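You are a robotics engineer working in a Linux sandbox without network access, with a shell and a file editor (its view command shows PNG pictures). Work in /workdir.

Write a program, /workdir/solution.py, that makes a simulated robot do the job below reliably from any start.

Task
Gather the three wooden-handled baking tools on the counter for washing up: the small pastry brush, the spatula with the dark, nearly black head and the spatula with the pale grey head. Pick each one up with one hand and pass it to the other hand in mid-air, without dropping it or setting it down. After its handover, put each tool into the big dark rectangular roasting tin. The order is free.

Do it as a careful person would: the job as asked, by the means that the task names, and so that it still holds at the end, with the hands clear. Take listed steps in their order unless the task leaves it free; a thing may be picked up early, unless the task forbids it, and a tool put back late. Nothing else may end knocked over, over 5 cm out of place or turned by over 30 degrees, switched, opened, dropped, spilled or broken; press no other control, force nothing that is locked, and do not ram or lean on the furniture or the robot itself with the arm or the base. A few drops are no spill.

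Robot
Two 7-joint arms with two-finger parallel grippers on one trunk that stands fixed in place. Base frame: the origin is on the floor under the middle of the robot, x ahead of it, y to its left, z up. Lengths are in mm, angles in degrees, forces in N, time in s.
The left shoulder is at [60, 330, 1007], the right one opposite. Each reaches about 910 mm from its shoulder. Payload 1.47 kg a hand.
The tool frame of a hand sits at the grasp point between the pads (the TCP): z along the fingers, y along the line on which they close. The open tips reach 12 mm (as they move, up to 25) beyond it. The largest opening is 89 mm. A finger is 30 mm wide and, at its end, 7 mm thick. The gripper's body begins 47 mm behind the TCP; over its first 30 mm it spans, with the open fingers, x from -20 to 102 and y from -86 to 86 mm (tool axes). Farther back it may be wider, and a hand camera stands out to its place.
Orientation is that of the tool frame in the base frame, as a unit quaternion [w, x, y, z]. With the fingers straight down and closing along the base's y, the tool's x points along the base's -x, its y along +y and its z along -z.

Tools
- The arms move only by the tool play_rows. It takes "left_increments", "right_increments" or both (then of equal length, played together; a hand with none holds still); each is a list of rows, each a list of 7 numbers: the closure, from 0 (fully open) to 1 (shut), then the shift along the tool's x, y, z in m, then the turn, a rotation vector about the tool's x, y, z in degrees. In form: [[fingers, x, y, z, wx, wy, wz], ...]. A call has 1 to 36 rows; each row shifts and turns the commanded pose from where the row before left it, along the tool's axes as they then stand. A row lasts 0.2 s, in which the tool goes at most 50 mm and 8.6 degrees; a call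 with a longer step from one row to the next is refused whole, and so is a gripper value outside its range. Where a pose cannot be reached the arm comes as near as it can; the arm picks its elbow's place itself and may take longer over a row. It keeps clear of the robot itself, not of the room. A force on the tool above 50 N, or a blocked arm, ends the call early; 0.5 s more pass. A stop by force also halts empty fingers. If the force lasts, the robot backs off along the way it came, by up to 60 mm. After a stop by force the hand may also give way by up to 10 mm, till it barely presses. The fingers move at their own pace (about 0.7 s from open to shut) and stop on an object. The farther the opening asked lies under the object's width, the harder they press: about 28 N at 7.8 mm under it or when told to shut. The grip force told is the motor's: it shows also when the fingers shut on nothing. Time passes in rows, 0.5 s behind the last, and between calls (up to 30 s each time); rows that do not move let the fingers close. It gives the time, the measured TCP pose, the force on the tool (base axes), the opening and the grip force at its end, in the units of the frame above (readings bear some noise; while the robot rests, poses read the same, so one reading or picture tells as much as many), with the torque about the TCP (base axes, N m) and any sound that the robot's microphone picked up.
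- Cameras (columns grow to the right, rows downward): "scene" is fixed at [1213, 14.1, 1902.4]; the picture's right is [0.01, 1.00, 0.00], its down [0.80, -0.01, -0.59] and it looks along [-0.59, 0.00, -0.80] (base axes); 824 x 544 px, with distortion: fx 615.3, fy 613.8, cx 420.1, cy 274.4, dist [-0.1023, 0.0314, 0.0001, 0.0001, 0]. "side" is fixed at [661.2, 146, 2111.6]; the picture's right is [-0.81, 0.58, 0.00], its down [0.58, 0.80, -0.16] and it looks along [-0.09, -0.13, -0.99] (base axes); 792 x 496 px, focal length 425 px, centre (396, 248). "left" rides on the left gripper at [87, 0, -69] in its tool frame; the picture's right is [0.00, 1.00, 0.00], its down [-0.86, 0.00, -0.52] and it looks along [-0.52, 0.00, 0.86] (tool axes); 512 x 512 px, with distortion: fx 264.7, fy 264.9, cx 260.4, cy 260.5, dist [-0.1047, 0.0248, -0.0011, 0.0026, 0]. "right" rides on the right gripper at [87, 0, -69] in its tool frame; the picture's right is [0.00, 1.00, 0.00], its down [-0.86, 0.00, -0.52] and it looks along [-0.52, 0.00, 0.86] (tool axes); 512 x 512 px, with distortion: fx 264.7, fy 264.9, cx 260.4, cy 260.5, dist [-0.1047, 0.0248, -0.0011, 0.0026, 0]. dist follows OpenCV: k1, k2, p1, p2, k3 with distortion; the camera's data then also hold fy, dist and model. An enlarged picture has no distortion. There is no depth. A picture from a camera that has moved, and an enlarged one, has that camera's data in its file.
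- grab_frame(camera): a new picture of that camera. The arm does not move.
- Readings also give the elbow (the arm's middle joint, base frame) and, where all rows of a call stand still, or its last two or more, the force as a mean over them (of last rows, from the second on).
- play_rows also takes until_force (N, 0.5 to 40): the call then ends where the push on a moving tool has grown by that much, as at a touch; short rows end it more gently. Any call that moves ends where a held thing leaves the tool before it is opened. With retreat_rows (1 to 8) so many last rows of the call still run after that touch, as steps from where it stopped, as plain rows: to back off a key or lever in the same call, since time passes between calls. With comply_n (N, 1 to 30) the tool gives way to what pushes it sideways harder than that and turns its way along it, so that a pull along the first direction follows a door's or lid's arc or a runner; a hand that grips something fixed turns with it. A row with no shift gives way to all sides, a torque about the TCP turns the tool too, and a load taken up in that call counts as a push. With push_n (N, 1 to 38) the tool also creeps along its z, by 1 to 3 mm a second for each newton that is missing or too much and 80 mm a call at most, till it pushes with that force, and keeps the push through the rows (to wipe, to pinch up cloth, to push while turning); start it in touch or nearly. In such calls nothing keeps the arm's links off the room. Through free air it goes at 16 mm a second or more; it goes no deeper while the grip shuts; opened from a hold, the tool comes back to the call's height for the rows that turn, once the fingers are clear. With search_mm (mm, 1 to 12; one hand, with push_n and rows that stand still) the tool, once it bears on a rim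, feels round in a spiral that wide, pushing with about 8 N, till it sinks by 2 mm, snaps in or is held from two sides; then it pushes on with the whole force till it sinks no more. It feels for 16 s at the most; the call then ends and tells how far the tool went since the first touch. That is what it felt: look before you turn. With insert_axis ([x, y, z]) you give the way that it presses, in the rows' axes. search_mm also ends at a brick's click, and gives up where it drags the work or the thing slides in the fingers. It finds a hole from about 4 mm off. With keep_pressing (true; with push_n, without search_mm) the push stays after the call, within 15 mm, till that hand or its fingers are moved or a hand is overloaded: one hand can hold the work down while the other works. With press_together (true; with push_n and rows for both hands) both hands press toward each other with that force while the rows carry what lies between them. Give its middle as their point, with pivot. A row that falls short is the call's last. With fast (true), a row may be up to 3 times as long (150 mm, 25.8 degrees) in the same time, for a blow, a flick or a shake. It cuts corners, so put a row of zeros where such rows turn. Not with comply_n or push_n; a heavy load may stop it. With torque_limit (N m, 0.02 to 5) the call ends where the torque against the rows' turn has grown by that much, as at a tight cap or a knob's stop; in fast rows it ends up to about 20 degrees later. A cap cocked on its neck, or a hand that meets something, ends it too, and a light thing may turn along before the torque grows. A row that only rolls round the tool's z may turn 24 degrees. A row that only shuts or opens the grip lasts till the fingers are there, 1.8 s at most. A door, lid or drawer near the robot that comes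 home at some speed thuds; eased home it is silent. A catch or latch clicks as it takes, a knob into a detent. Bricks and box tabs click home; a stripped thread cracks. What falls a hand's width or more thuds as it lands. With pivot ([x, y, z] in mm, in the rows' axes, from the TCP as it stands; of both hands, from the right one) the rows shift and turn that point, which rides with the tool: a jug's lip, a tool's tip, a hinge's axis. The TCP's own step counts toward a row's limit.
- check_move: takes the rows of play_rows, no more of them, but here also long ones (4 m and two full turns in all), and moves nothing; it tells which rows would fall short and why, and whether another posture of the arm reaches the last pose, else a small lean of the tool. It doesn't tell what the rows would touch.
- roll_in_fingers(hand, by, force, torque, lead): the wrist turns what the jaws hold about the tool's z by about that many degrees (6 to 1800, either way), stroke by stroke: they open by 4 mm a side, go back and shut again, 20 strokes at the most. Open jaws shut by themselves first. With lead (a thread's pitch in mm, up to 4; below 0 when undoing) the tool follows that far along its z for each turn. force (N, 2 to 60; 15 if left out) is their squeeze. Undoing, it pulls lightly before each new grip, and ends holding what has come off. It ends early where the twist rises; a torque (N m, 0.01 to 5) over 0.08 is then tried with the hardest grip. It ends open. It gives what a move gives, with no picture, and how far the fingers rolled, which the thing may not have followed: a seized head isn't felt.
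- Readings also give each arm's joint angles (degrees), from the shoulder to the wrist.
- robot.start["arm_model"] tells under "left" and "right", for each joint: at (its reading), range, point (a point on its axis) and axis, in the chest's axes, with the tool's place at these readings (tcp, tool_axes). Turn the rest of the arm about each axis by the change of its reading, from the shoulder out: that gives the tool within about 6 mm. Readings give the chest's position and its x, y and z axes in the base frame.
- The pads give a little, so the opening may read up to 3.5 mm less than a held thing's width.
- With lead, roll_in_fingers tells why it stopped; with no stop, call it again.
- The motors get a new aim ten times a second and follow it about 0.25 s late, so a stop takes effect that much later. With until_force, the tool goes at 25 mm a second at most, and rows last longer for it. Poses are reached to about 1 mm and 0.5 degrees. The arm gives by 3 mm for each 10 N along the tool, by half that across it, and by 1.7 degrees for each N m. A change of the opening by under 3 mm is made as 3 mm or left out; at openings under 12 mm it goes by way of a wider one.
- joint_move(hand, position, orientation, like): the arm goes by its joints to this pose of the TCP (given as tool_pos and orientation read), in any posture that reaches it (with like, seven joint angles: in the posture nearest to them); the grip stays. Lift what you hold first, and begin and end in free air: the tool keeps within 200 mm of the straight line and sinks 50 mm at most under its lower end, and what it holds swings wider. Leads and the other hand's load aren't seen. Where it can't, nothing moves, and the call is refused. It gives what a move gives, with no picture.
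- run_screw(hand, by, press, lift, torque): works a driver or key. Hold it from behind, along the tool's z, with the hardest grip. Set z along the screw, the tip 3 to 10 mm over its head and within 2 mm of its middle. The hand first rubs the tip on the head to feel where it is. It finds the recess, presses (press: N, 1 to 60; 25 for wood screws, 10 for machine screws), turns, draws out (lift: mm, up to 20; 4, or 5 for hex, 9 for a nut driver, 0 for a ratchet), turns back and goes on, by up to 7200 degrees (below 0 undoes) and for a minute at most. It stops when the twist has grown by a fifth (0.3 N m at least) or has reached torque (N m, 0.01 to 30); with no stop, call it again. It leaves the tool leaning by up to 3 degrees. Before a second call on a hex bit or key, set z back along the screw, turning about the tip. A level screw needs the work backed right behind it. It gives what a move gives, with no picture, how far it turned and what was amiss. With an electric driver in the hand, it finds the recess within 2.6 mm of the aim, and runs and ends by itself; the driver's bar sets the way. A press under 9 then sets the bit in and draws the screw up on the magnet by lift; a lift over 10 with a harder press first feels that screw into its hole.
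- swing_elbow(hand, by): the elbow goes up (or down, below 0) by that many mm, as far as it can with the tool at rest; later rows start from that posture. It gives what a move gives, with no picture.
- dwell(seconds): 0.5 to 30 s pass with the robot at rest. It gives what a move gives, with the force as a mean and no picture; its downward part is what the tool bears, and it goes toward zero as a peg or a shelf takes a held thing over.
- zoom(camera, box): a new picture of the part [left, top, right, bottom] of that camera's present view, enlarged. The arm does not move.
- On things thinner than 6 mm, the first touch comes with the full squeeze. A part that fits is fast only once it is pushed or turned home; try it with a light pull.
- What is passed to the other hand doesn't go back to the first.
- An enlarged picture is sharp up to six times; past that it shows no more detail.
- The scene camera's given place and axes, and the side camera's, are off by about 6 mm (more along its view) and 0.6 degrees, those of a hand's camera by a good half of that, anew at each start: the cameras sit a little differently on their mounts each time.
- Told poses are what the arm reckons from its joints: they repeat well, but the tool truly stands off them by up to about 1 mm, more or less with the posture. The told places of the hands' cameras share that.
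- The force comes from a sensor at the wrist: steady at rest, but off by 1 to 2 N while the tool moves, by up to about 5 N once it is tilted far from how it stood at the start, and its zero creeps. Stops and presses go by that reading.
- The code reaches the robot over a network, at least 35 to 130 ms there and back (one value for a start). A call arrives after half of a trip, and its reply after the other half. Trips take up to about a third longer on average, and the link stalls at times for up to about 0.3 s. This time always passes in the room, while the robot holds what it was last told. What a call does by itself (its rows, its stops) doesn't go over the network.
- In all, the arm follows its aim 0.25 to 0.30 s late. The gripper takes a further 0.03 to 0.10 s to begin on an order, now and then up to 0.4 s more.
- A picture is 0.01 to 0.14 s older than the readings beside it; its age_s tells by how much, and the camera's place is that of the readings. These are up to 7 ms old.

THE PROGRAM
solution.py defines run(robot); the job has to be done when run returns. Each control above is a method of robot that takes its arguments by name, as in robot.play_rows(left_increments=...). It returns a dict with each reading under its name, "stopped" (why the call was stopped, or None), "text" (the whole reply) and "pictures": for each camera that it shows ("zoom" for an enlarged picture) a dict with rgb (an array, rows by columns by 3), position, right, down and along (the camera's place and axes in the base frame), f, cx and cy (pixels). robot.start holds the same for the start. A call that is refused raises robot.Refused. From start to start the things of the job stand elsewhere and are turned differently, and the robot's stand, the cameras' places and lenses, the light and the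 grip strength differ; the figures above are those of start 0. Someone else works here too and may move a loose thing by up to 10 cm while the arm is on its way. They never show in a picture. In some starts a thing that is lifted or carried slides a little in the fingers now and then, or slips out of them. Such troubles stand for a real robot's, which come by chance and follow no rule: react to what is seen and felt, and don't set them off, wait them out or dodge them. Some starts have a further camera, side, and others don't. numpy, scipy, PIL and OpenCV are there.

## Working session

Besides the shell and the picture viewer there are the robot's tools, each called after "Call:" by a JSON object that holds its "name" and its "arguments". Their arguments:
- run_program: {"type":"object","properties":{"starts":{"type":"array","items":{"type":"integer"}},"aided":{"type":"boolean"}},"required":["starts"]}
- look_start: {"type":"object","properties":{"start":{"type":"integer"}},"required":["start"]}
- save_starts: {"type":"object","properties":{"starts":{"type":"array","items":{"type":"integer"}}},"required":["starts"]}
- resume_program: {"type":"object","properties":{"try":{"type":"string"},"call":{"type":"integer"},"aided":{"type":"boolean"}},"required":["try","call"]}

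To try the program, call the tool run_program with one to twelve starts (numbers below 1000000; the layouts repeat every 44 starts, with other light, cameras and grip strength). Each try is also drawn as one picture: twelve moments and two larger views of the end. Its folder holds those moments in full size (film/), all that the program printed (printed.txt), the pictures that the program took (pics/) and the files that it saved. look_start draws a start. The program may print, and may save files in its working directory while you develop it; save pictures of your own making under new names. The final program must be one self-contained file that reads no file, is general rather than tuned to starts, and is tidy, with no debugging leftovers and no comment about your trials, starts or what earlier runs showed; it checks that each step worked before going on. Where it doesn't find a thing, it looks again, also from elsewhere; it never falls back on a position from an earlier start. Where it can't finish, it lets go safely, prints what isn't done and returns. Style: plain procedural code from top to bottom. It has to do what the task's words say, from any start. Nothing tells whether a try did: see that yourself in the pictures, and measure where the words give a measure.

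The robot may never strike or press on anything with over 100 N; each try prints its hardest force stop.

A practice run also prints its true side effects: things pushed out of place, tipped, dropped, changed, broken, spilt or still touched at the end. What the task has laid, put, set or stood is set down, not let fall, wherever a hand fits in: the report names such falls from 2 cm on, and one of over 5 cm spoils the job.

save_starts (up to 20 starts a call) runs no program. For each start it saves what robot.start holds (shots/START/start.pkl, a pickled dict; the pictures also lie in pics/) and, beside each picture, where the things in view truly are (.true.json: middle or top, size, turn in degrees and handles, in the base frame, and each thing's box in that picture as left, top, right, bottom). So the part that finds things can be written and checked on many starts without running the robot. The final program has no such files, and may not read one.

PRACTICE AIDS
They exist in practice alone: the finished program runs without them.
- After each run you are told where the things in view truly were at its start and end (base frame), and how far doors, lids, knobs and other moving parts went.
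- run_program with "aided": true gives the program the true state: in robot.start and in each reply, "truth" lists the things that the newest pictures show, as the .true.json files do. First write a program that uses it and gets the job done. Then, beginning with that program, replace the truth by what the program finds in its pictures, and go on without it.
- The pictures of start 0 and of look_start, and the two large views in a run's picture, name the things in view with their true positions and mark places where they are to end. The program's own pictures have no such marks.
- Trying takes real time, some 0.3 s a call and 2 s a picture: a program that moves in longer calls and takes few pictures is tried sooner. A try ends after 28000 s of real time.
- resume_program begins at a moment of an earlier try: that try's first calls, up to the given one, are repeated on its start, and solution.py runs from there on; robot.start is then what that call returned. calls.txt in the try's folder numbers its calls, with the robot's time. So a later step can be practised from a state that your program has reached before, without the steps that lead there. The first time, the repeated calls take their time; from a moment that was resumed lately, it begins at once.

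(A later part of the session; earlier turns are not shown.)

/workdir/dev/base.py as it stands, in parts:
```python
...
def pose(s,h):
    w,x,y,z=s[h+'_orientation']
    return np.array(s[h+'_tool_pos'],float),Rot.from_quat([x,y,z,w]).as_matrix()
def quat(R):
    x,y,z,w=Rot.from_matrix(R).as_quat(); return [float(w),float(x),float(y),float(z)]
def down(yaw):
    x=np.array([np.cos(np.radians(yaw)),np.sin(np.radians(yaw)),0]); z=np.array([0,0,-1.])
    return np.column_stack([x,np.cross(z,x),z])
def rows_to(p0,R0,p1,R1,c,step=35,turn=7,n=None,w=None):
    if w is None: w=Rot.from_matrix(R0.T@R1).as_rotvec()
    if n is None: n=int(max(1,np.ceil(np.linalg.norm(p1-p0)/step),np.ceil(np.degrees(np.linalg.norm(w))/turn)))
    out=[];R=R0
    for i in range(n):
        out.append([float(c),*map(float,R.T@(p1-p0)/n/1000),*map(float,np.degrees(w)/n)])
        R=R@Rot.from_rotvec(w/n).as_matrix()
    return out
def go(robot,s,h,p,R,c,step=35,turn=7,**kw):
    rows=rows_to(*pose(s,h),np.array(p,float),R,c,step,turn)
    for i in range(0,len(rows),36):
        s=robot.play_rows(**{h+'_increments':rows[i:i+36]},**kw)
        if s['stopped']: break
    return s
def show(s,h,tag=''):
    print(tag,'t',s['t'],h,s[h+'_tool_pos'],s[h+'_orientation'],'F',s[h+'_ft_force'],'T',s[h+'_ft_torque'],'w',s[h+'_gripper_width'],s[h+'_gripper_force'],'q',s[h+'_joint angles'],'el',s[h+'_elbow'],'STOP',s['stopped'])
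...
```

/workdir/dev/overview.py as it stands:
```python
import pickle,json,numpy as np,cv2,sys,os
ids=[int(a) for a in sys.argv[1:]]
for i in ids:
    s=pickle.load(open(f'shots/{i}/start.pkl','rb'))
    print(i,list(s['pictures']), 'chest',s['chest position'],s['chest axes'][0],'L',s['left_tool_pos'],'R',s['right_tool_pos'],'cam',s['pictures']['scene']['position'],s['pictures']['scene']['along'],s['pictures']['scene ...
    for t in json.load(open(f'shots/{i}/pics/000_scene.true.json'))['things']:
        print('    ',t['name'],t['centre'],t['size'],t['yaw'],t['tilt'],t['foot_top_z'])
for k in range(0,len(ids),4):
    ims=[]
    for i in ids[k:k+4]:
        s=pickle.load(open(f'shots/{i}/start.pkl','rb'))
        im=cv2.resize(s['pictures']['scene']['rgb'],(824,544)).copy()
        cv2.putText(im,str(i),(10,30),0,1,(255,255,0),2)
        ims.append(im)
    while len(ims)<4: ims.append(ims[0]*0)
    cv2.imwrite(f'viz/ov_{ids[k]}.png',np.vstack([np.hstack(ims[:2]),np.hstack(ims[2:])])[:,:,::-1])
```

View /workdir/runs/002_start0/film.png

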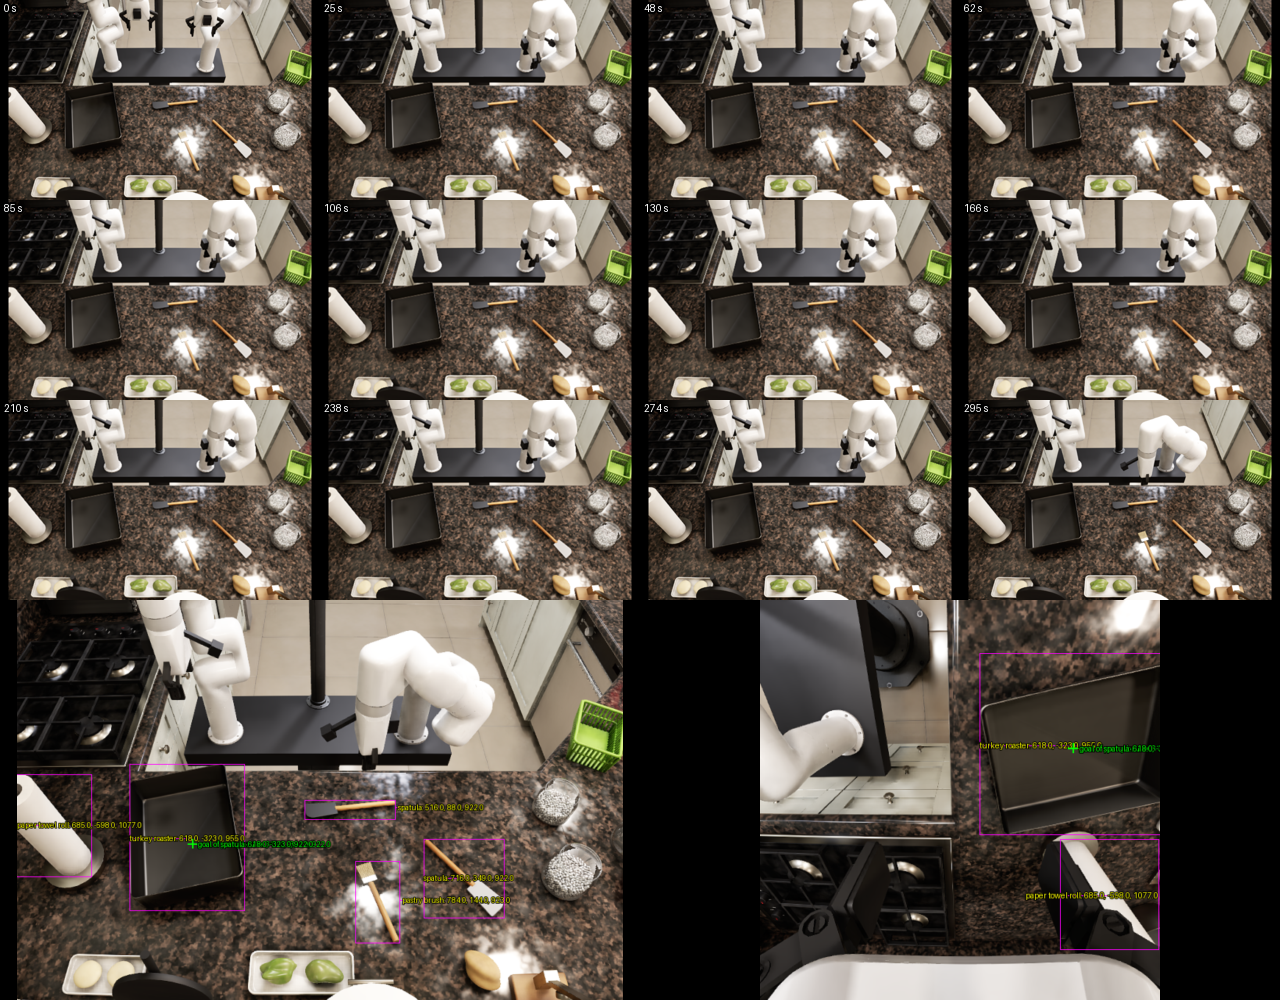

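```bash
cd /workdir; python3 -c "
import cv2,numpy as np
d='runs/002_start0/pics/'
ims=[cv2.resize(cv2.imread(d+f'{i:03d}_zoom.png'),(824,544)) for i in (89,90,91)]
z=np.zeros((544,824,3),np.uint8); z[:512,:512]=cv2.imread(d+'101_left.png'); ims.append(z)
cv2.imwrite('viz/a.png',np.vstack([np.hstack(ims[:2]),np.hstack(ims[2:])]))
"
```

```text
(no output)
```

View /workdir/viz/a.png

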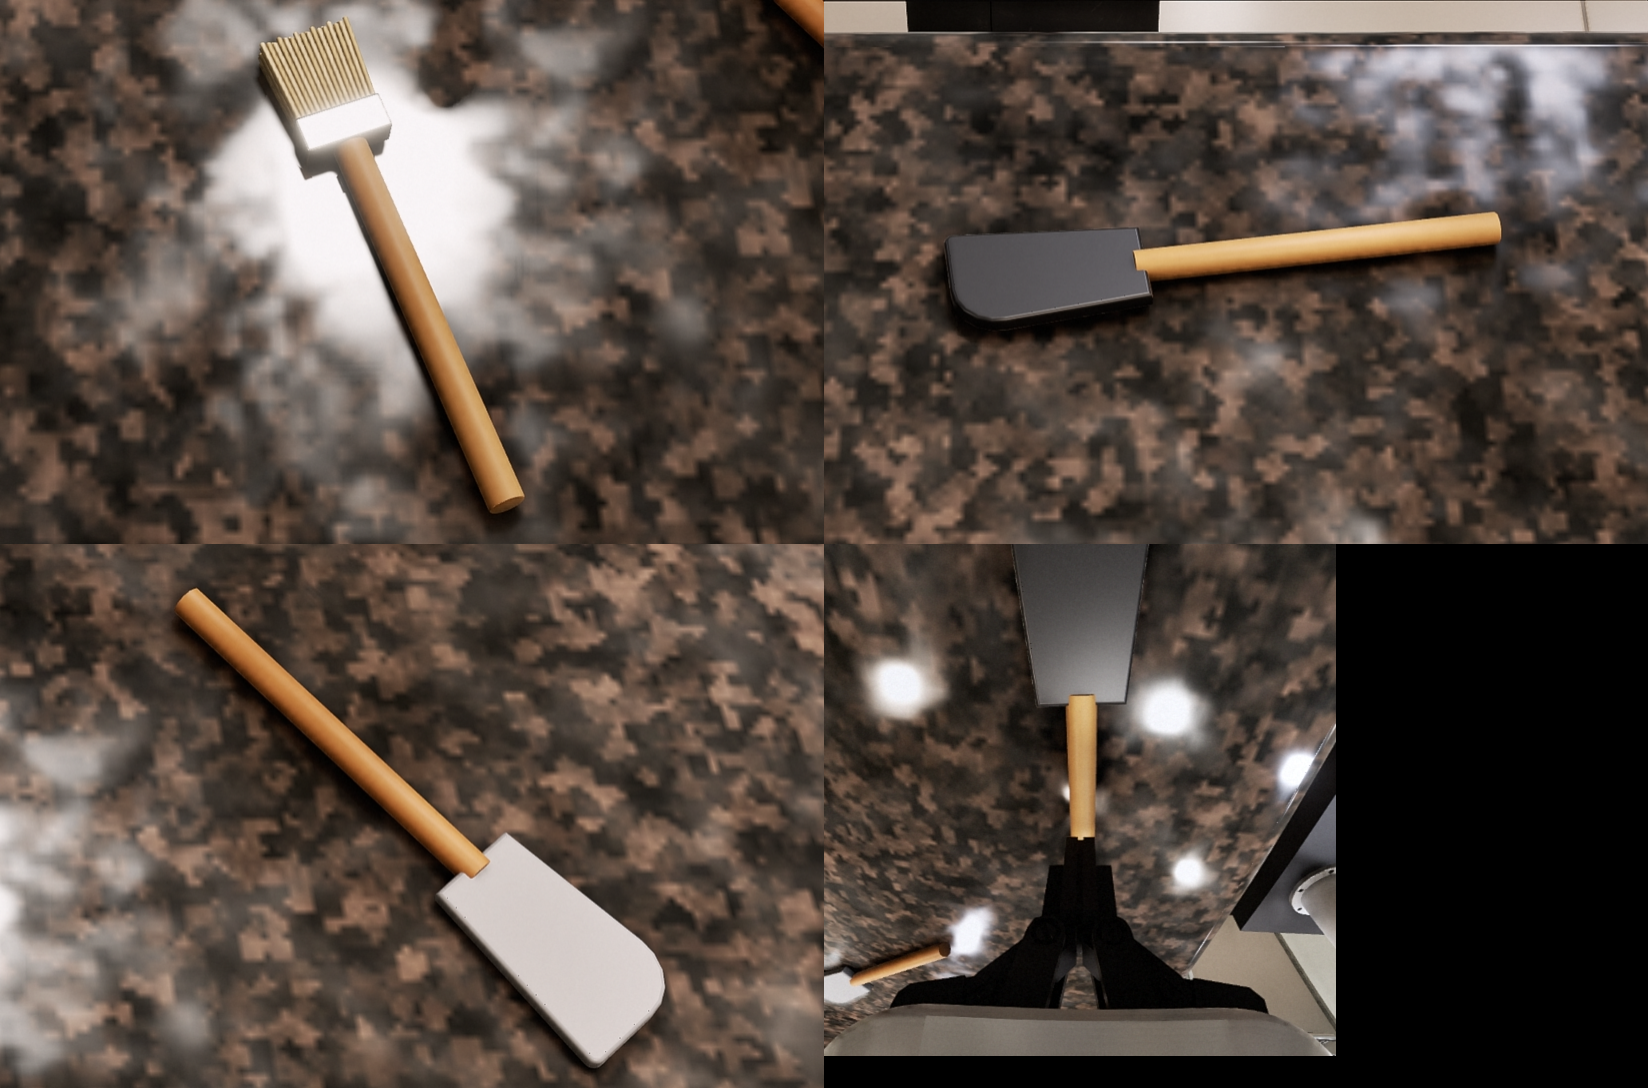

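```bash
cd /workdir; cat >> dev/base.py <<'E'
def fk(start,h,q):
    m=start['arm_model'][h]
    C=np.array(start['chest axes']).T; c=np.array(start['chest position'])
    R=C.copy(); t=c.copy(); pts=[];axs=[]
    for a,p,d in zip(np.array(m['axis']),np.array(m['point']),np.radians(np.array(q)-m['at'])):
        pts.append(R@p+t); axs.append(R@a)
        Q=Rot.from_rotvec(a/np.linalg.norm(a)*d).as_matrix()
        t=t+R@(p-Q@p); R=R@Q
    return R@m['tcp']+t, R@np.array(m['tool_axes']).T, np.array(pts), np.array(axs)
def ik(start,h,p,R,q0,j3=0):
    q=np.array(q0,float); q[2]=j3; free=[0,1,3,4,5,6]
    for it in range(100):
        pp,RR,pts,axs=fk(start,h,q)
        e=np.r_[p-pp,300*Rot.from_matrix(R@RR.T).as_rotvec()]
        if np.linalg.norm(e)<0.05: break
        J=np.hstack([np.cross(axs,pp-pts),300*axs]).T[:,free]
        d=np.linalg.solve(J.T@J+400*np.eye(6),J.T@e)
        q[free]+=np.degrees(d)*min(1,0.3/np.abs(d).max())
    q[6]=(q[6]+180)%360-180
    return q,np.linalg.norm(e)
def frame(x,z):
    x=np.array(x,float);z=np.array(z,float);z/=np.linalg.norm(z);x-=z*(x@z);x/=np.linalg.norm(x)
    return np.column_stack([x,np.cross(z,x),z])
Q0=[0,10,0,90,0,80,0]
E
cat > dev/k.py <<'E'
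from base import *
np.set_printoptions(precision=1,suppress=True,linewidth=200)
s=pickle.load(open('../shots/0/start.pkl','rb'))
print(fk(s,'left',[151.0, -93.8, -54.4, 103.0, -86.6, 125.2, -9.8])[:3])
for h in('left','right'):
    print(h,fk(s,h,[0]*7)[0],fk(s,h,[0]*7)[1].round(2),fk(s,h,[0]*7)[2],fk(s,h,[0]*7)[3])
def t(h,p,R,j3=0):
    q,e=ik(s,h,np.array(p,float),R,Q0,j3); pts=fk(s,h,q)[2]
    print(h,p,'q',q,'e %.1f'%e,'elbow',pts[3],'wrist',pts[4])
t('left',[570,260,940],down(0)); t('left',[512,120,940],down(-83)); t('left',[720,120,940],down(-83))
for x in (550,600,650):
  for j3 in (0,):
    t('left',[x,50,1100],frame([1,0,0],[0,-1,0]),j3)
    t('right',[x,10,1100],frame([1,0,0],[0,1,0]),j3)
    t('left',[x,50,1070],frame([1,0,0],[0,-1,-.27]),j3)
    t('right',[x,10,1070],frame([1,0,0],[0,1,-.27]),j3)
E
cd dev; python3 k.py
```

```text
(array([513.3, 118.2, 975.8]), array([[ 0.1, -1. ,  0. ],
       [-1. , -0.1, -0. ],
       [ 0. , -0. , -1. ]]), array([[  60.1,  329.9, 1007.1],
       [  60.1,  329.9, 1007.1],
       [ 315.9,  471.5,  987.7],
       [ 338.3,  435.1, 1018.2],
       [ 487.2,  191.2, 1222.2],
       [ 487.2,  191.2, 1222.2],
       [ 510.5,  118.2, 1125.6]]))
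left [ -41.   329.9 1889.3] [[-1. -0. -0.]
 [ 0. -1. -0.]
 [-0. -0.  1.]] [[  60.1  329.9 1007.1]
 [  60.1  329.9 1007.1]
 [  60.1  329.9 1300.1]
 [ 112.6  329.8 1300.1]
 [  35.1  329.9 1642.5]
 [  35.1  329.9 1642.5]
 [ -40.9  329.9 1739.5]] [[ 0.  0. -1.]
 [ 0.  1.  0.]
 [ 0.  0. -1.]
 [ 0.  1.  0.]
 [ 0.  0. -1.]
 [ 0.  1.  0.]
 [ 0.  0. -1.]]
right [ -40.9 -330.2 1889.4] [[-1. -0.  0.]
 [ 0. -1. -0.]
 [ 0. -0.  1.]] [[  59.9 -330.1 1007.1]
 [  59.9 -330.1 1007.1]
 [  59.9 -330.1 1300.1]
 [ 112.4 -330.1 1300.1]
 [  35.  -330.1 1642.6]
 [  35.  -330.1 1642.6]
 [ -41.  -330.1 1739.6]] [[ 0.  0.  1.]
 [ 0.  1.  0.]
 [-0. -0.  1.]
 [ 0.  1.  0.]
 [ 0. -0.  1.]
 [ 0.  1.  0.]
 [ 0. -0.  1.]]
left [570, 260, 940] q [  7.8   9.9   0.  109.4  -0.   60.7   7.8] e 0.0 elbow [ 161.1  316.  1286.7] wrist [ 494.6  270.3 1186.8]
left [512, 120, 940] q [ 24.9   6.9   0.  113.3  -0.   59.9 -58.1] e 0.0 elbow [ 139.1  293.2 1291.7] wrist [ 443.   152.  1186.8]
left [720, 120, 940] q [ 17.6  54.6   0.   39.5   0.   85.9 -65.3] e 0.0 elbow [ 316.7  248.2 1133.9] wrist [ 647.5  143.  1186.8]
left [550, 50, 1100] q [  4.4  11.    0.  115.1  92.6  86.4 -36.3] e 0.0 elbow [ 167.4  321.6 1284.6] wrist [ 488.7  296.8 1145. ]
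right [550, 10, 1100] q [ 12.3  12.7   0.  113.   97.2  80.  -36.3] e 0.0 elbow [ 172.7 -305.5 1281.5] wrist [ 488.8 -236.8 1144.9]
left [550, 50, 1070] q [  6.9   8.7   0.  113.5  80.6  76.2 -30.2] e 0.0 elbow [ 155.8  318.2 1288.7] wrist [ 484.3  278.3 1171.3]
right [550, 10, 1070] q [ 14.8  10.8   0.  111.1  84.4  69.7 -28.9] e 0.0 elbow [ 162.8 -303.  1285.1] wrist [ 483.6 -218.7 1169.8]
left [600, 50, 1100] q [  4.   19.8   0.  103.5  92.2  86.7 -33.3] e 0.0 elbow [ 208.4  319.5 1265. ] wrist [ 536.5  296.8 1141.8]
right [600, 10, 1100] q [ 11.1  21.3   0.  101.3  96.   80.7 -33.1] e 0.0 elbow [ 212.4 -300.2 1261. ] wrist [ 536.4 -236.8 1141.5]
left [600, 50, 1070] q [  6.1  17.7   0.  101.9  79.6  77.4 -27.6] e 0.0 elbow [ 198.5  315.  1270.2] wrist [ 532.7  279.1 1168.4]
right [600, 10, 1070] q [ 13.2  19.6   0.   99.5  82.7  71.4 -26.1] e 0.0 elbow [ 203.8 -296.4 1265.5] wrist [ 531.9 -219.5 1166.6]
left [650, 50, 1100] q [  3.6  29.1   0.   90.3  91.8  86.9 -29.4] e 0.0 elbow [ 247.9  318.  1237.7] wrist [ 583.7  296.8 1137.3]
right [650, 10, 1100] q [ 10.1  30.6   0.   88.   94.9  81.1 -29. ] e 0.0 elbow [ 251.1 -296.  1232.7] wrist [ 583.6 -236.8 1136.8]
left [650, 50, 1070] q [  5.4  27.2   0.   88.6  78.5  78.7 -24. ] e 0.0 elbow [ 240.   312.7 1243.6] wrist [ 580.5  280.2 1164.2]
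right [650, 10, 1070] q [ 11.9  29.1   0.   86.1  80.9  73.1 -22.2] e 0.0 elbow [ 244.2 -291.3 1237.6] wrist [ 579.8 -220.8 1162.1]
```

Call:
{"name": "save_starts", "arguments": {"starts": [20,21,22,23,24,25,26,27,28,29,30,31]}}

```text
shots/20: start.pkl, pics/000_scene.true.json, pics/000_right.true.json, pics/000_left.true.json, pics/000_side.true.json
shots/21: start.pkl, pics/000_scene.true.json, pics/000_right.true.json, pics/000_left.true.json, pics/000_side.true.json
shots/22: start.pkl, pics/000_scene.true.json, pics/000_right.true.json, pics/000_left.true.json, pics/000_side.true.json
shots/23: start.pkl, pics/000_scene.true.json, pics/000_right.true.json, pics/000_left.true.json, pics/000_side.true.json
shots/24: start.pkl, pics/000_scene.true.json, pics/000_right.true.json, pics/000_left.true.json, pics/000_side.true.json
shots/25: start.pkl, pics/000_scene.true.json, pics/000_right.true.json, pics/000_left.true.json, pics/000_side.true.json
shots/26: start.pkl, pics/000_scene.true.json, pics/000_right.true.json, pics/000_left.true.json, pics/000_side.true.json
shots/27: start.pkl, pics/000_scene.true.json, pics/000_right.true.json, pics/000_left.true.json, pics/000_side.true.json
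shots/28: start.pkl, pics/000_scene.true.json, pics/000_right.true.json, pics/000_left.true.json, pics/000_side.true.json
shots/29: start.pkl, pics/000_scene.true.json, pics/000_right.true.json, pics/000_left.true.json, pics/000_side.true.json
shots/30: start.pkl, pics/000_scene.true.json, pics/000_right.true.json, pics/000_left.true.json, pics/000_side.true.json
shots/31: start.pkl, pics/000_scene.true.json, pics/000_right.true.json, pics/000_left.true.json, pics/000_side.true.json
```

```bash
cd /workdir; python3 dev/overview.py $(seq 20 31) | cut -c1-100 | sed 's/chest.*//' ; python3 -c "
import cv2,numpy as np
ims=[cv2.resize(cv2.imread(f'viz/ov_{i}.png'),None,fx=.6,fy=.6,interpolation=cv2.INTER_AREA) for i in (20,24,28)]
ims.append(ims[0]*0)
cv2.imwrite('viz/a.png',np.vstack([np.hstack(ims[:2]),np.hstack(ims[2:])]))"
```

```text
20 ['scene', 'right', 'left', 'side'] 
     pastry brush [770.0, -11.0, 923.0] [200.0, 38.0, 16.0] 48.0 0 [914.0, 931.0]
     turkey roaster [524.0, -304.0, 955.0] [340.0, 250.0, 80.0] 177.0 0 [915.0, 995.0]
     spatula [472.0, 262.0, 922.0] [240.0, 52.0, 14.0] 16.0 6 [912.0, 932.0]
     spatula [783.0, 392.0, 922.0] [240.0, 52.0, 14.0] -96.0 6 [912.0, 932.0]
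21 ['scene', 'right', 'left', 'side'] 
     pastry brush [803.0, 169.0, 923.0] [200.0, 38.0, 16.0] 109.0 0 [914.0, 931.0]
     turkey roaster [527.0, -189.0, 955.0] [340.0, 250.0, 80.0] 13.0 0 [915.0, 995.0]
     spatula [500.0, 29.0, 922.0] [240.0, 52.0, 14.0] 1.0 6 [912.0, 932.0]
     spatula [504.0, 463.0, 922.0] [240.0, 52.0, 14.0] 14.0 6 [912.0, 932.0]
22 ['scene', 'right', 'left', 'side'] 
     pastry brush [513.0, 47.0, 923.0] [200.0, 38.0, 16.0] -17.0 0 [914.0, 931.0]
     turkey roaster [578.0, -204.0, 955.0] [340.0, 250.0, 80.0] 95.0 0 [915.0, 995.0]
     spatula [544.0, 239.0, 922.0] [240.0, 52.0, 14.0] 169.0 6 [912.0, 932.0]
     spatula [801.0, 254.0, 922.0] [240.0, 52.0, 14.0] 94.0 6 [912.0, 932.0]
23 ['scene', 'right', 'left', 'side'] 
     pastry brush [755.0, -58.0, 923.0] [200.0, 38.0, 16.0] 177.0 0 [914.0, 931.0]
     turkey roaster [650.0, -305.0, 955.0] [340.0, 250.0, 80.0] 180.0 0 [915.0, 995.0]
     spatula [730.0, 271.0, 922.0] [240.0, 52.0, 14.0] 39.0 6 [912.0, 932.0]
     spatula [502.0, 208.0, 922.0] [240.0, 52.0, 14.0] 78.0 6 [912.0, 932.0]
24 ['scene', 'right', 'left', 'side'] 
     pastry brush [596.0, 4.0, 923.0] [200.0, 38.0, 16.0] 79.0 0 [914.0, 931.0]
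     turkey roaster [558.0, -316.0, 955.0] [340.0, 250.0, 80.0] -17.0 0 [915.0, 995.0]
     spatula [516.0, 313.0, 922.0] [240.0, 52.0, 14.0] -84.0 6 [912.0, 932.0]
     spatula [705.0, 341.0, 922.0] [240.0, 52.0, 14.0] -20.0 6 [912.0, 932.0]
25 ['scene', 'right', 'left', 'side'] 
     pastry brush [658.0, 33.0, 923.0] [200.0, 38.0, 16.0] -108.0 0 [914.0, 931.0]
     turkey roaster [600.0, -354.0, 955.0] [340.0, 250.0, 80.0] 180.0 0 [915.0, 995.0]
     spatula [423.0, 86.0, 922.0] [240.0, 52.0, 14.0] 137.0 6 [912.0, 932.0]
     spatula [681.0, 342.0, 922.0] [240.0, 52.0, 14.0] 41.0 6 [912.0, 932.0]
26 ['scene', 'right', 'left', 'side'] 
     pastry brush [552.0, -85.0, 923.0] [200.0, 38.0, 16.0] -96.0 0 [914.0, 931.0]
     turkey roaster [609.0, -337.0, 955.0] [340.0, 250.0, 80.0] -177.0 0 [915.0, 995.0]
     spatula [523.0, 219.0, 922.0] [240.0, 52.0, 14.0] 142.0 6 [912.0, 932.0]
     spatula [714.0, 219.0, 922.0] [240.0, 52.0, 14.0] -105.0 6 [912.0, 932.0]
27 ['scene', 'right', 'left', 'side'] 
     pastry brush [696.0, -2.0, 923.0] [200.0, 38.0, 16.0] -57.0 0 [914.0, 931.0]
     turkey roaster [497.0, -312.0, 955.0] [340.0, 250.0, 80.0] 95.0 0 [915.0, 995.0]
     spatula [493.0, 18.0, 922.0] [240.0, 52.0, 14.0] 82.0 6 [912.0, 932.0]
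     spatula [706.0, 363.0, 922.0] [240.0, 52.0, 14.0] 159.0 6 [912.0, 932.0]
28 ['scene', 'right', 'left', 'side'] 
     pastry brush [509.0, -37.0, 923.0] [200.0, 38.0, 16.0] -162.0 0 [914.0, 931.0]
     turkey roaster [567.0, -328.0, 955.0] [340.0, 250.0, 80.0] -177.0 0 [915.0, 995.0]
     spatula [729.0, 22.0, 922.0] [240.0, 52.0, 14.0] -94.0 6 [912.0, 932.0]
     spatula [493.0, 165.0, 922.0] [240.0, 52.0, 14.0] -103.0 6 [912.0, 932.0]
29 ['scene', 'right', 'left', 'side'] 
     pastry brush [475.0, 141.0, 923.0] [200.0, 38.0, 16.0] -24.0 0 [914.0, 931.0]
     turkey roaster [584.0, -199.0, 955.0] [340.0, 250.0, 80.0] -110.0 0 [915.0, 995.0]
     spatula [657.0, 153.0, 922.0] [240.0, 52.0, 14.0] 95.0 6 [912.0, 932.0]
     spatula [783.0, 264.0, 922.0] [240.0, 52.0, 14.0] -117.0 6 [912.0, 932.0]
30 ['scene', 'right', 'left', 'side'] 
     pastry brush [817.0, 57.0, 923.0] [200.0, 38.0, 16.0] -89.0 0 [914.0, 931.0]
     turkey roaster [656.0, -301.0, 955.0] [340.0, 250.0, 80.0] 114.0 0 [915.0, 995.0]
     spatula [660.0, -22.0, 922.0] [240.0, 52.0, 14.0] 170.0 6 [912.0, 932.0]
     spatula [649.0, 353.0, 922.0] [240.0, 52.0, 14.0] -173.0 6 [912.0, 932.0]
31 ['scene', 'right', 'left', 'side'] 
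     pastry brush [675.0, -81.0, 923.0] [200.0, 38.0, 16.0] -80.0 0 [914.0, 931.0]
     turkey roaster [629.0, -362.0, 955.0] [340.0, 250.0, 80.0] 179.0 0 [915.0, 995.0]
     spatula [583.0, -49.0, 922.0] [240.0, 52.0, 14.0] 90.0 6 [912.0, 932.0]
     spatula [653.0, 270.0, 922.0] [240.0, 52.0, 14.0] 9.0 6 [912.0, 932.0]
```

View /workdir/viz/a.png

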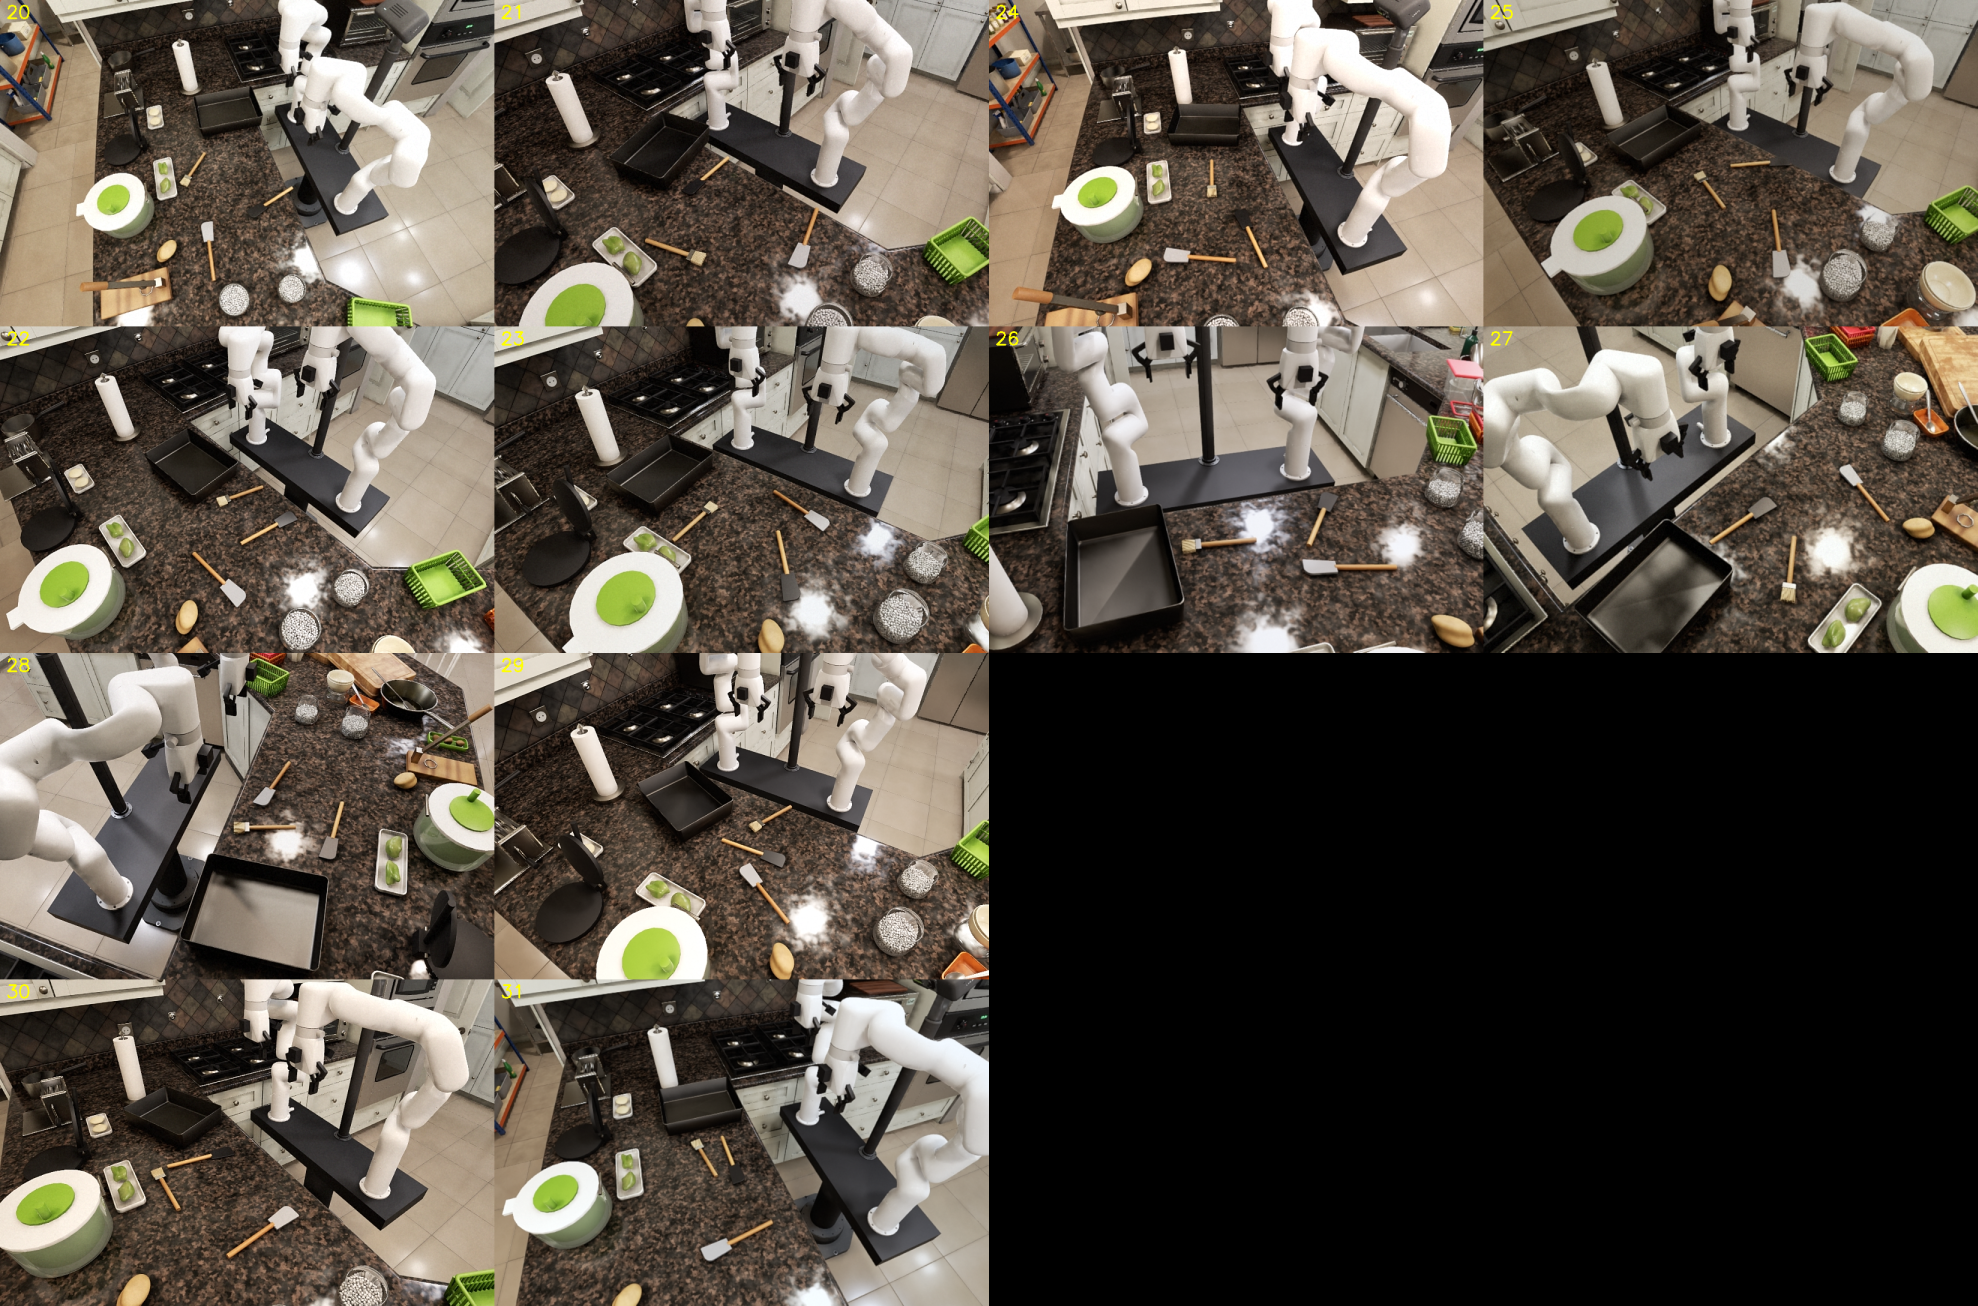

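```bash
cd /workdir; cat >> dev/base.py <<'E'
def jm(robot,h,p,R):
    q,e=ik(robot.start,h,np.array(p,float),R,Q0)
    s=robot.joint_move(hand=h,position=list(map(float,p)),orientation=quat(R),like=list(map(float,q)))
    print('like',q.round(1),round(e,1)); show(s,h,'jm')
    return s
E
cat dev/base.py > solution.py; cat >> solution.py <<'E'
def run(robot):
    s=robot.start
    s=jm(robot,'left',[570,260,1050],down(0)); print(s['text'])
    s=jm(robot,'right',[500,-300,1200],down(0))
    for c in (0,0.3,0.5,0.65,0.8,1.0):
        s=go(robot,s,'left',[570,260,948],down(0),c)
        s=robot.play_rows(left_increments=[[c,0,0,0,0,0,0]]); show(s,'left',f'c={c}')
        s=go(robot,s,'left',[570,260,920],down(0),c,step=1.5,until_force=3); show(s,'left','touch')
        if c==0: print(s['text'])
        s=go(robot,s,'left',[570,260,955],down(0),c)
    s=go(robot,s,'left',[570,260,1100],down(0),0); show(s,'left')
    # side views of the gripper
    s=jm(robot,'left',[560,120,1150],down(0))
    Rr=frame([1,0,0],[0,1,0])@Rot.from_euler('y',20,degrees=True).as_matrix()
    s=jm(robot,'right',[480,-150,1220],Rr)
    robot.grab_frame(camera='right')
    s=jm(robot,'left',[560,120,1150],down(90))
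    for c in (0,0.6,0.8):
        s=robot.play_rows(left_increments=[[c,0,0,0,0,0,0]]); show(s,'left',f'c={c}')
        robot.grab_frame(camera='right')
    s=jm(robot,'right',[500,-300,1200],down(0))
    s=jm(robot,'left',[512,120,1030],down(-83))
    s=go(robot,s,'left',[512,120,1030],down(-83),0.6); show(s,'left')
    robot.grab_frame(camera='left')
    s=go(robot,s,'left',[512,120,948],down(-83),0.6); show(s,'left')
    s=go(robot,s,'left',[512,120,925],down(-83),0.6,step=1.5,until_force=3); show(s,'left','touch')
    robot.grab_frame(camera='left')
    p,R=pose(s,'left')
    s=go(robot,s,'left',p+[0,0,3],R,0.6); show(s,'left')
    s=robot.play_rows(left_increments=[[1,0,0,0,0,0,0]]); show(s,'left','closed')
    robot.grab_frame(camera='left')
    s=go(robot,s,'left',p+[0,0,150],R,1); show(s,'left','lifted')
    s=robot.dwell(seconds=1); show(s,'left','dwell')
    g=robot.grab_frame(camera='left'); print(g['truth'][:4])
    s=jm(robot,'left',[580,60,1110],frame([1,0,0],[0,-1,0]))
    g=robot.grab_frame(camera='left'); print(g['truth'][:4])
    s=jm(robot,'right',[580,-40,1210],frame([1,0,0],[0,1,-1]))
    robot.grab_frame(camera='right')
    s=jm(robot,'right',[630,-50,1110],frame([1,0,0],[0,1,0]))
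    robot.grab_frame(camera='right')
    for dx in (36,40,45,50):
        print(dx,robot.check_move(right_increments=rows_to(*pose(s,'right'),np.array([580+dx,32,1110.]),frame([1,0,0],[0,1,0]),0.4,step=10))['text'])
    s=go(robot,s,'right',[630,32,1110],frame([1,0,0],[0,1,0]),0.4,step=15); show(s,'right'); print(s['text'])
    robot.grab_frame(camera='right');robot.grab_frame(camera='left');robot.grab_frame(camera='scene')
    s=robot.play_rows(right_increments=[[1,0,0,0,0,0,0]]); show(s,'left','closed');show(s,'right','closed')
    s=robot.play_rows(left_increments=[[0.4,0,0,0,0,0,0]]); show(s,'left','open');show(s,'right','open')
    s=go(robot,s,'left',[580,160,1110],frame([1,0,0],[0,-1,0]),0.4); show(s,'left')
    robot.grab_frame(camera='right');robot.grab_frame(camera='left')
    s=jm(robot,'right',[628,-320,1080],down(14))
    g=robot.grab_frame(camera='right');print(g['truth'][:4])
    s=go(robot,s,'right',[628,-320,960],down(14),1); show(s,'right')
    s=go(robot,s,'right',[628,-320,925],down(14),1,step=2,until_force=3); show(s,'right','touch')
    g=robot.grab_frame(camera='right');print(g['truth'][:4])
    s=robot.play_rows(right_increments=[[0.7,0,0,0,0,0,0]]); show(s,'right','open'); print(s['text'])
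    s=go(robot,s,'right',[628,-320,1100],down(14),0.7); show(s,'right')
    g=robot.grab_frame(camera='right');print(g['truth'][:4])
E
```

```text
(no output)
```

Call:
{"name": "run_program", "arguments": {"starts": [0], "aided": true}}

```text
start 0: the program ran to its end; ended at 92 s after 77 calls; force stops 0; side effects: none; picture: runs/004_start0/film.png
truly, at the start (base frame, mm): pastry brush middle [784.0, 144.0, 923.0], turned -161.0 degrees; turkey roaster middle [618.0, -323.0, 955.0], turned 14.0 degrees; spatula middle [516.0, 88.0, 922.0], turned -83.0 degrees; spatula middle [716.0, 349.0, 922.0], turned 38.0 degrees
truly, at the end (base frame, mm): pastry brush middle [784.0, 144.0, 923.0], turned -161.0 degrees; turkey roaster middle [618.0, -323.0, 955.0], turned 14.0 degrees; spatula middle [609.0, -324.0, 926.0], turned 14.0 degrees; spatula middle [620.0, 366.0, 922.0], turned 42.0 degrees; paper towel roll middle [685.0, -598.0, 1077.0], turned 180.0 degrees; paper towel stand middle [685.0, -598.0, 1072.0], turned 180.0 degrees; dough ball middle [957.0, -414.0, 929.0], turned -90.0 degrees; dough dish middle [957.0, -450.0, 923.0], turned -90.0 degrees; tortilla press lid middle [1026.0, -270.0, 1061.0], turned to 100.0 degrees (shut 0.0, open 100.0); dough ball middle [957.0, -486.0, 929.0], turned -90.0 degrees; lettuce heart middle [947.0, 18.0, 938.0], turned -90.0 degrees; lettuce heart middle [947.0, -79.0, 938.0], turned -90.0 degrees; baking potato middle [950.0, 350.0, 939.0], turned -140.0 degrees
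truly, parts that move: cutlery cabinet top drawer slides from 0 (shut) to 450 (open) mm: 0 at the start, 0 to 0 on the way, 0 at the end; cutlery cabinet second drawer slides from 0 (shut) to 450 (open) mm: 0 at the start, 0 to 0 on the way, 0 at the end; food box cabinet drawer slides from 0 (shut) to 450 (open) mm: 0 at the start, 0 to 0 on the way, 0 at the end; tortilla press lid turns from 0 (shut) to 100 (open) degrees: 100 at the start, 100 to 100 on the way, 100 at the end
l changed by as much as was asked; the commanded pose now lies on the row's line, as far along as the tool got
[{'name': 'pastry brush', 'centre': [784.0, 144.0, 923.0], 'size': [200.0, 38.0, 16.0], 'yaw': -161.0, 'tilt': 0, 'foot_top_z': [914.0, 931.0]}, {'name': 'turkey roaster', 'centre': [618.0, -323.0, 955.0], 'size': [340.0, 250.0, 80.0], 'yaw': 14.0, 'tilt': 0, 'foot_top_z': [915.0, 995.0]}, {'name': 'spatula', 'centre': [610.0, -324.0, 937.0], 'size': [240.0, 52.0, 14.0], 'yaw': 14.0, 'tilt': 175, 'foot_top_z': [928.0, 946.0]}, {'name': 'spatula', 'centre': [620.0, 366.0, 922.0], 'size': [240.0, 52.0, 14.0], 'yaw': 42.0, 'tilt': 6, 'foot_top_z': [912.0, 932.0]}]
open t 90.0 right [628.4, -320.0, 943.3] [0.0, 0.992, 0.123, 0.002] F [0.1, 0.1, 0.2] T [-0.03, 0.0, 0.01] w 26.8 0.0 q [1.6, 19.8, -0.7, 95.3, 0.3, 64.7, -13.3] el [208.9, -326.0, 1265.0] STOP None
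t: 90.0
left_tool_pos: [580.4, 160.3, 1109.1]
left_orientation: [0.706, 0.708, 0.002, -0.005]
left_ft_force: [-1.3, -0.5, -0.9]
left_mean force: [-0.99, -0.3, -0.77]
left_ft_torque: [-0.15, -0.01, 0.22]
left_gripper_width: 52.8
left_gripper_force: 0.0
left_joint angles: [-7.9, 16.8, -1.9, 106.0, 84.8, 98.6, -32.7]
left_elbow: [193.0, 349.9, 1272.0]
right_tool_pos: [628.4, -320.0, 943.3]
right_orientation: [0.0, 0.992, 0.123, 0.002]
right_ft_force: [0.1, 0.1, 0.2]
right_mean force: [0.06, 0.08, 0.26]
right_ft_torque: [-0.03, 0.0, 0.01]
right_gripper_width: 26.8
right_gripper_force: 0.0
right_joint angles: [1.6, 19.8, -0.7, 95.3, 0.3, 64.7, -13.3]
right_elbow: [208.9, -326.0, 1265.0]
right joints allow a turn about the tool's z of: [200.0, -170.0]
chest position: [0.0, -0.1, 1007.1]
chest axes: [[1.0, 0.0, 0.0], [0.0, 1.0, 0.0], [0.0, 0.0, 1.0]]
 t 91.8 right [627.2, -320.1, 1100.3] [0.0, 0.993, 0.119, 0.001] F [-0.1, 0.1, 0.5] T [-0.02, -0.01, 0.0] w 26.8 0.1 q [1.5, 20.0, -0.7, 69.1, 0.3, 90.7, -12.7] el [210.0, -326.9, 1264.0] STOP None
[{'name': 'pastry brush', 'centre': [784.0, 144.0, 923.0], 'size': [200.0, 38.0, 16.0], 'yaw': -161.0, 'tilt': 0, 'foot_top_z': [914.0, 931.0]}, {'name': 'turkey roaster', 'centre': [618.0, -323.0, 955.0], 'size': [340.0, 250.0, 80.0], 'yaw': 14.0, 'tilt': 0, 'foot_top_z': [915.0, 995.0]}, {'name': 'spatula', 'centre': [609.0, -324.0, 926.0], 'size': [240.0, 52.0, 14.0], 'yaw': 14.0, 'tilt': 174, 'foot_top_z': [916.0, 936.0]}, {'name': 'spatula', 'centre': [620.0, 366.0, 922.0], 'size': [240.0, 52.0, 14.0], 'yaw': 42.0, 'tilt': 6, 'foot_top_z': [912.0, 932.0]}]
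```

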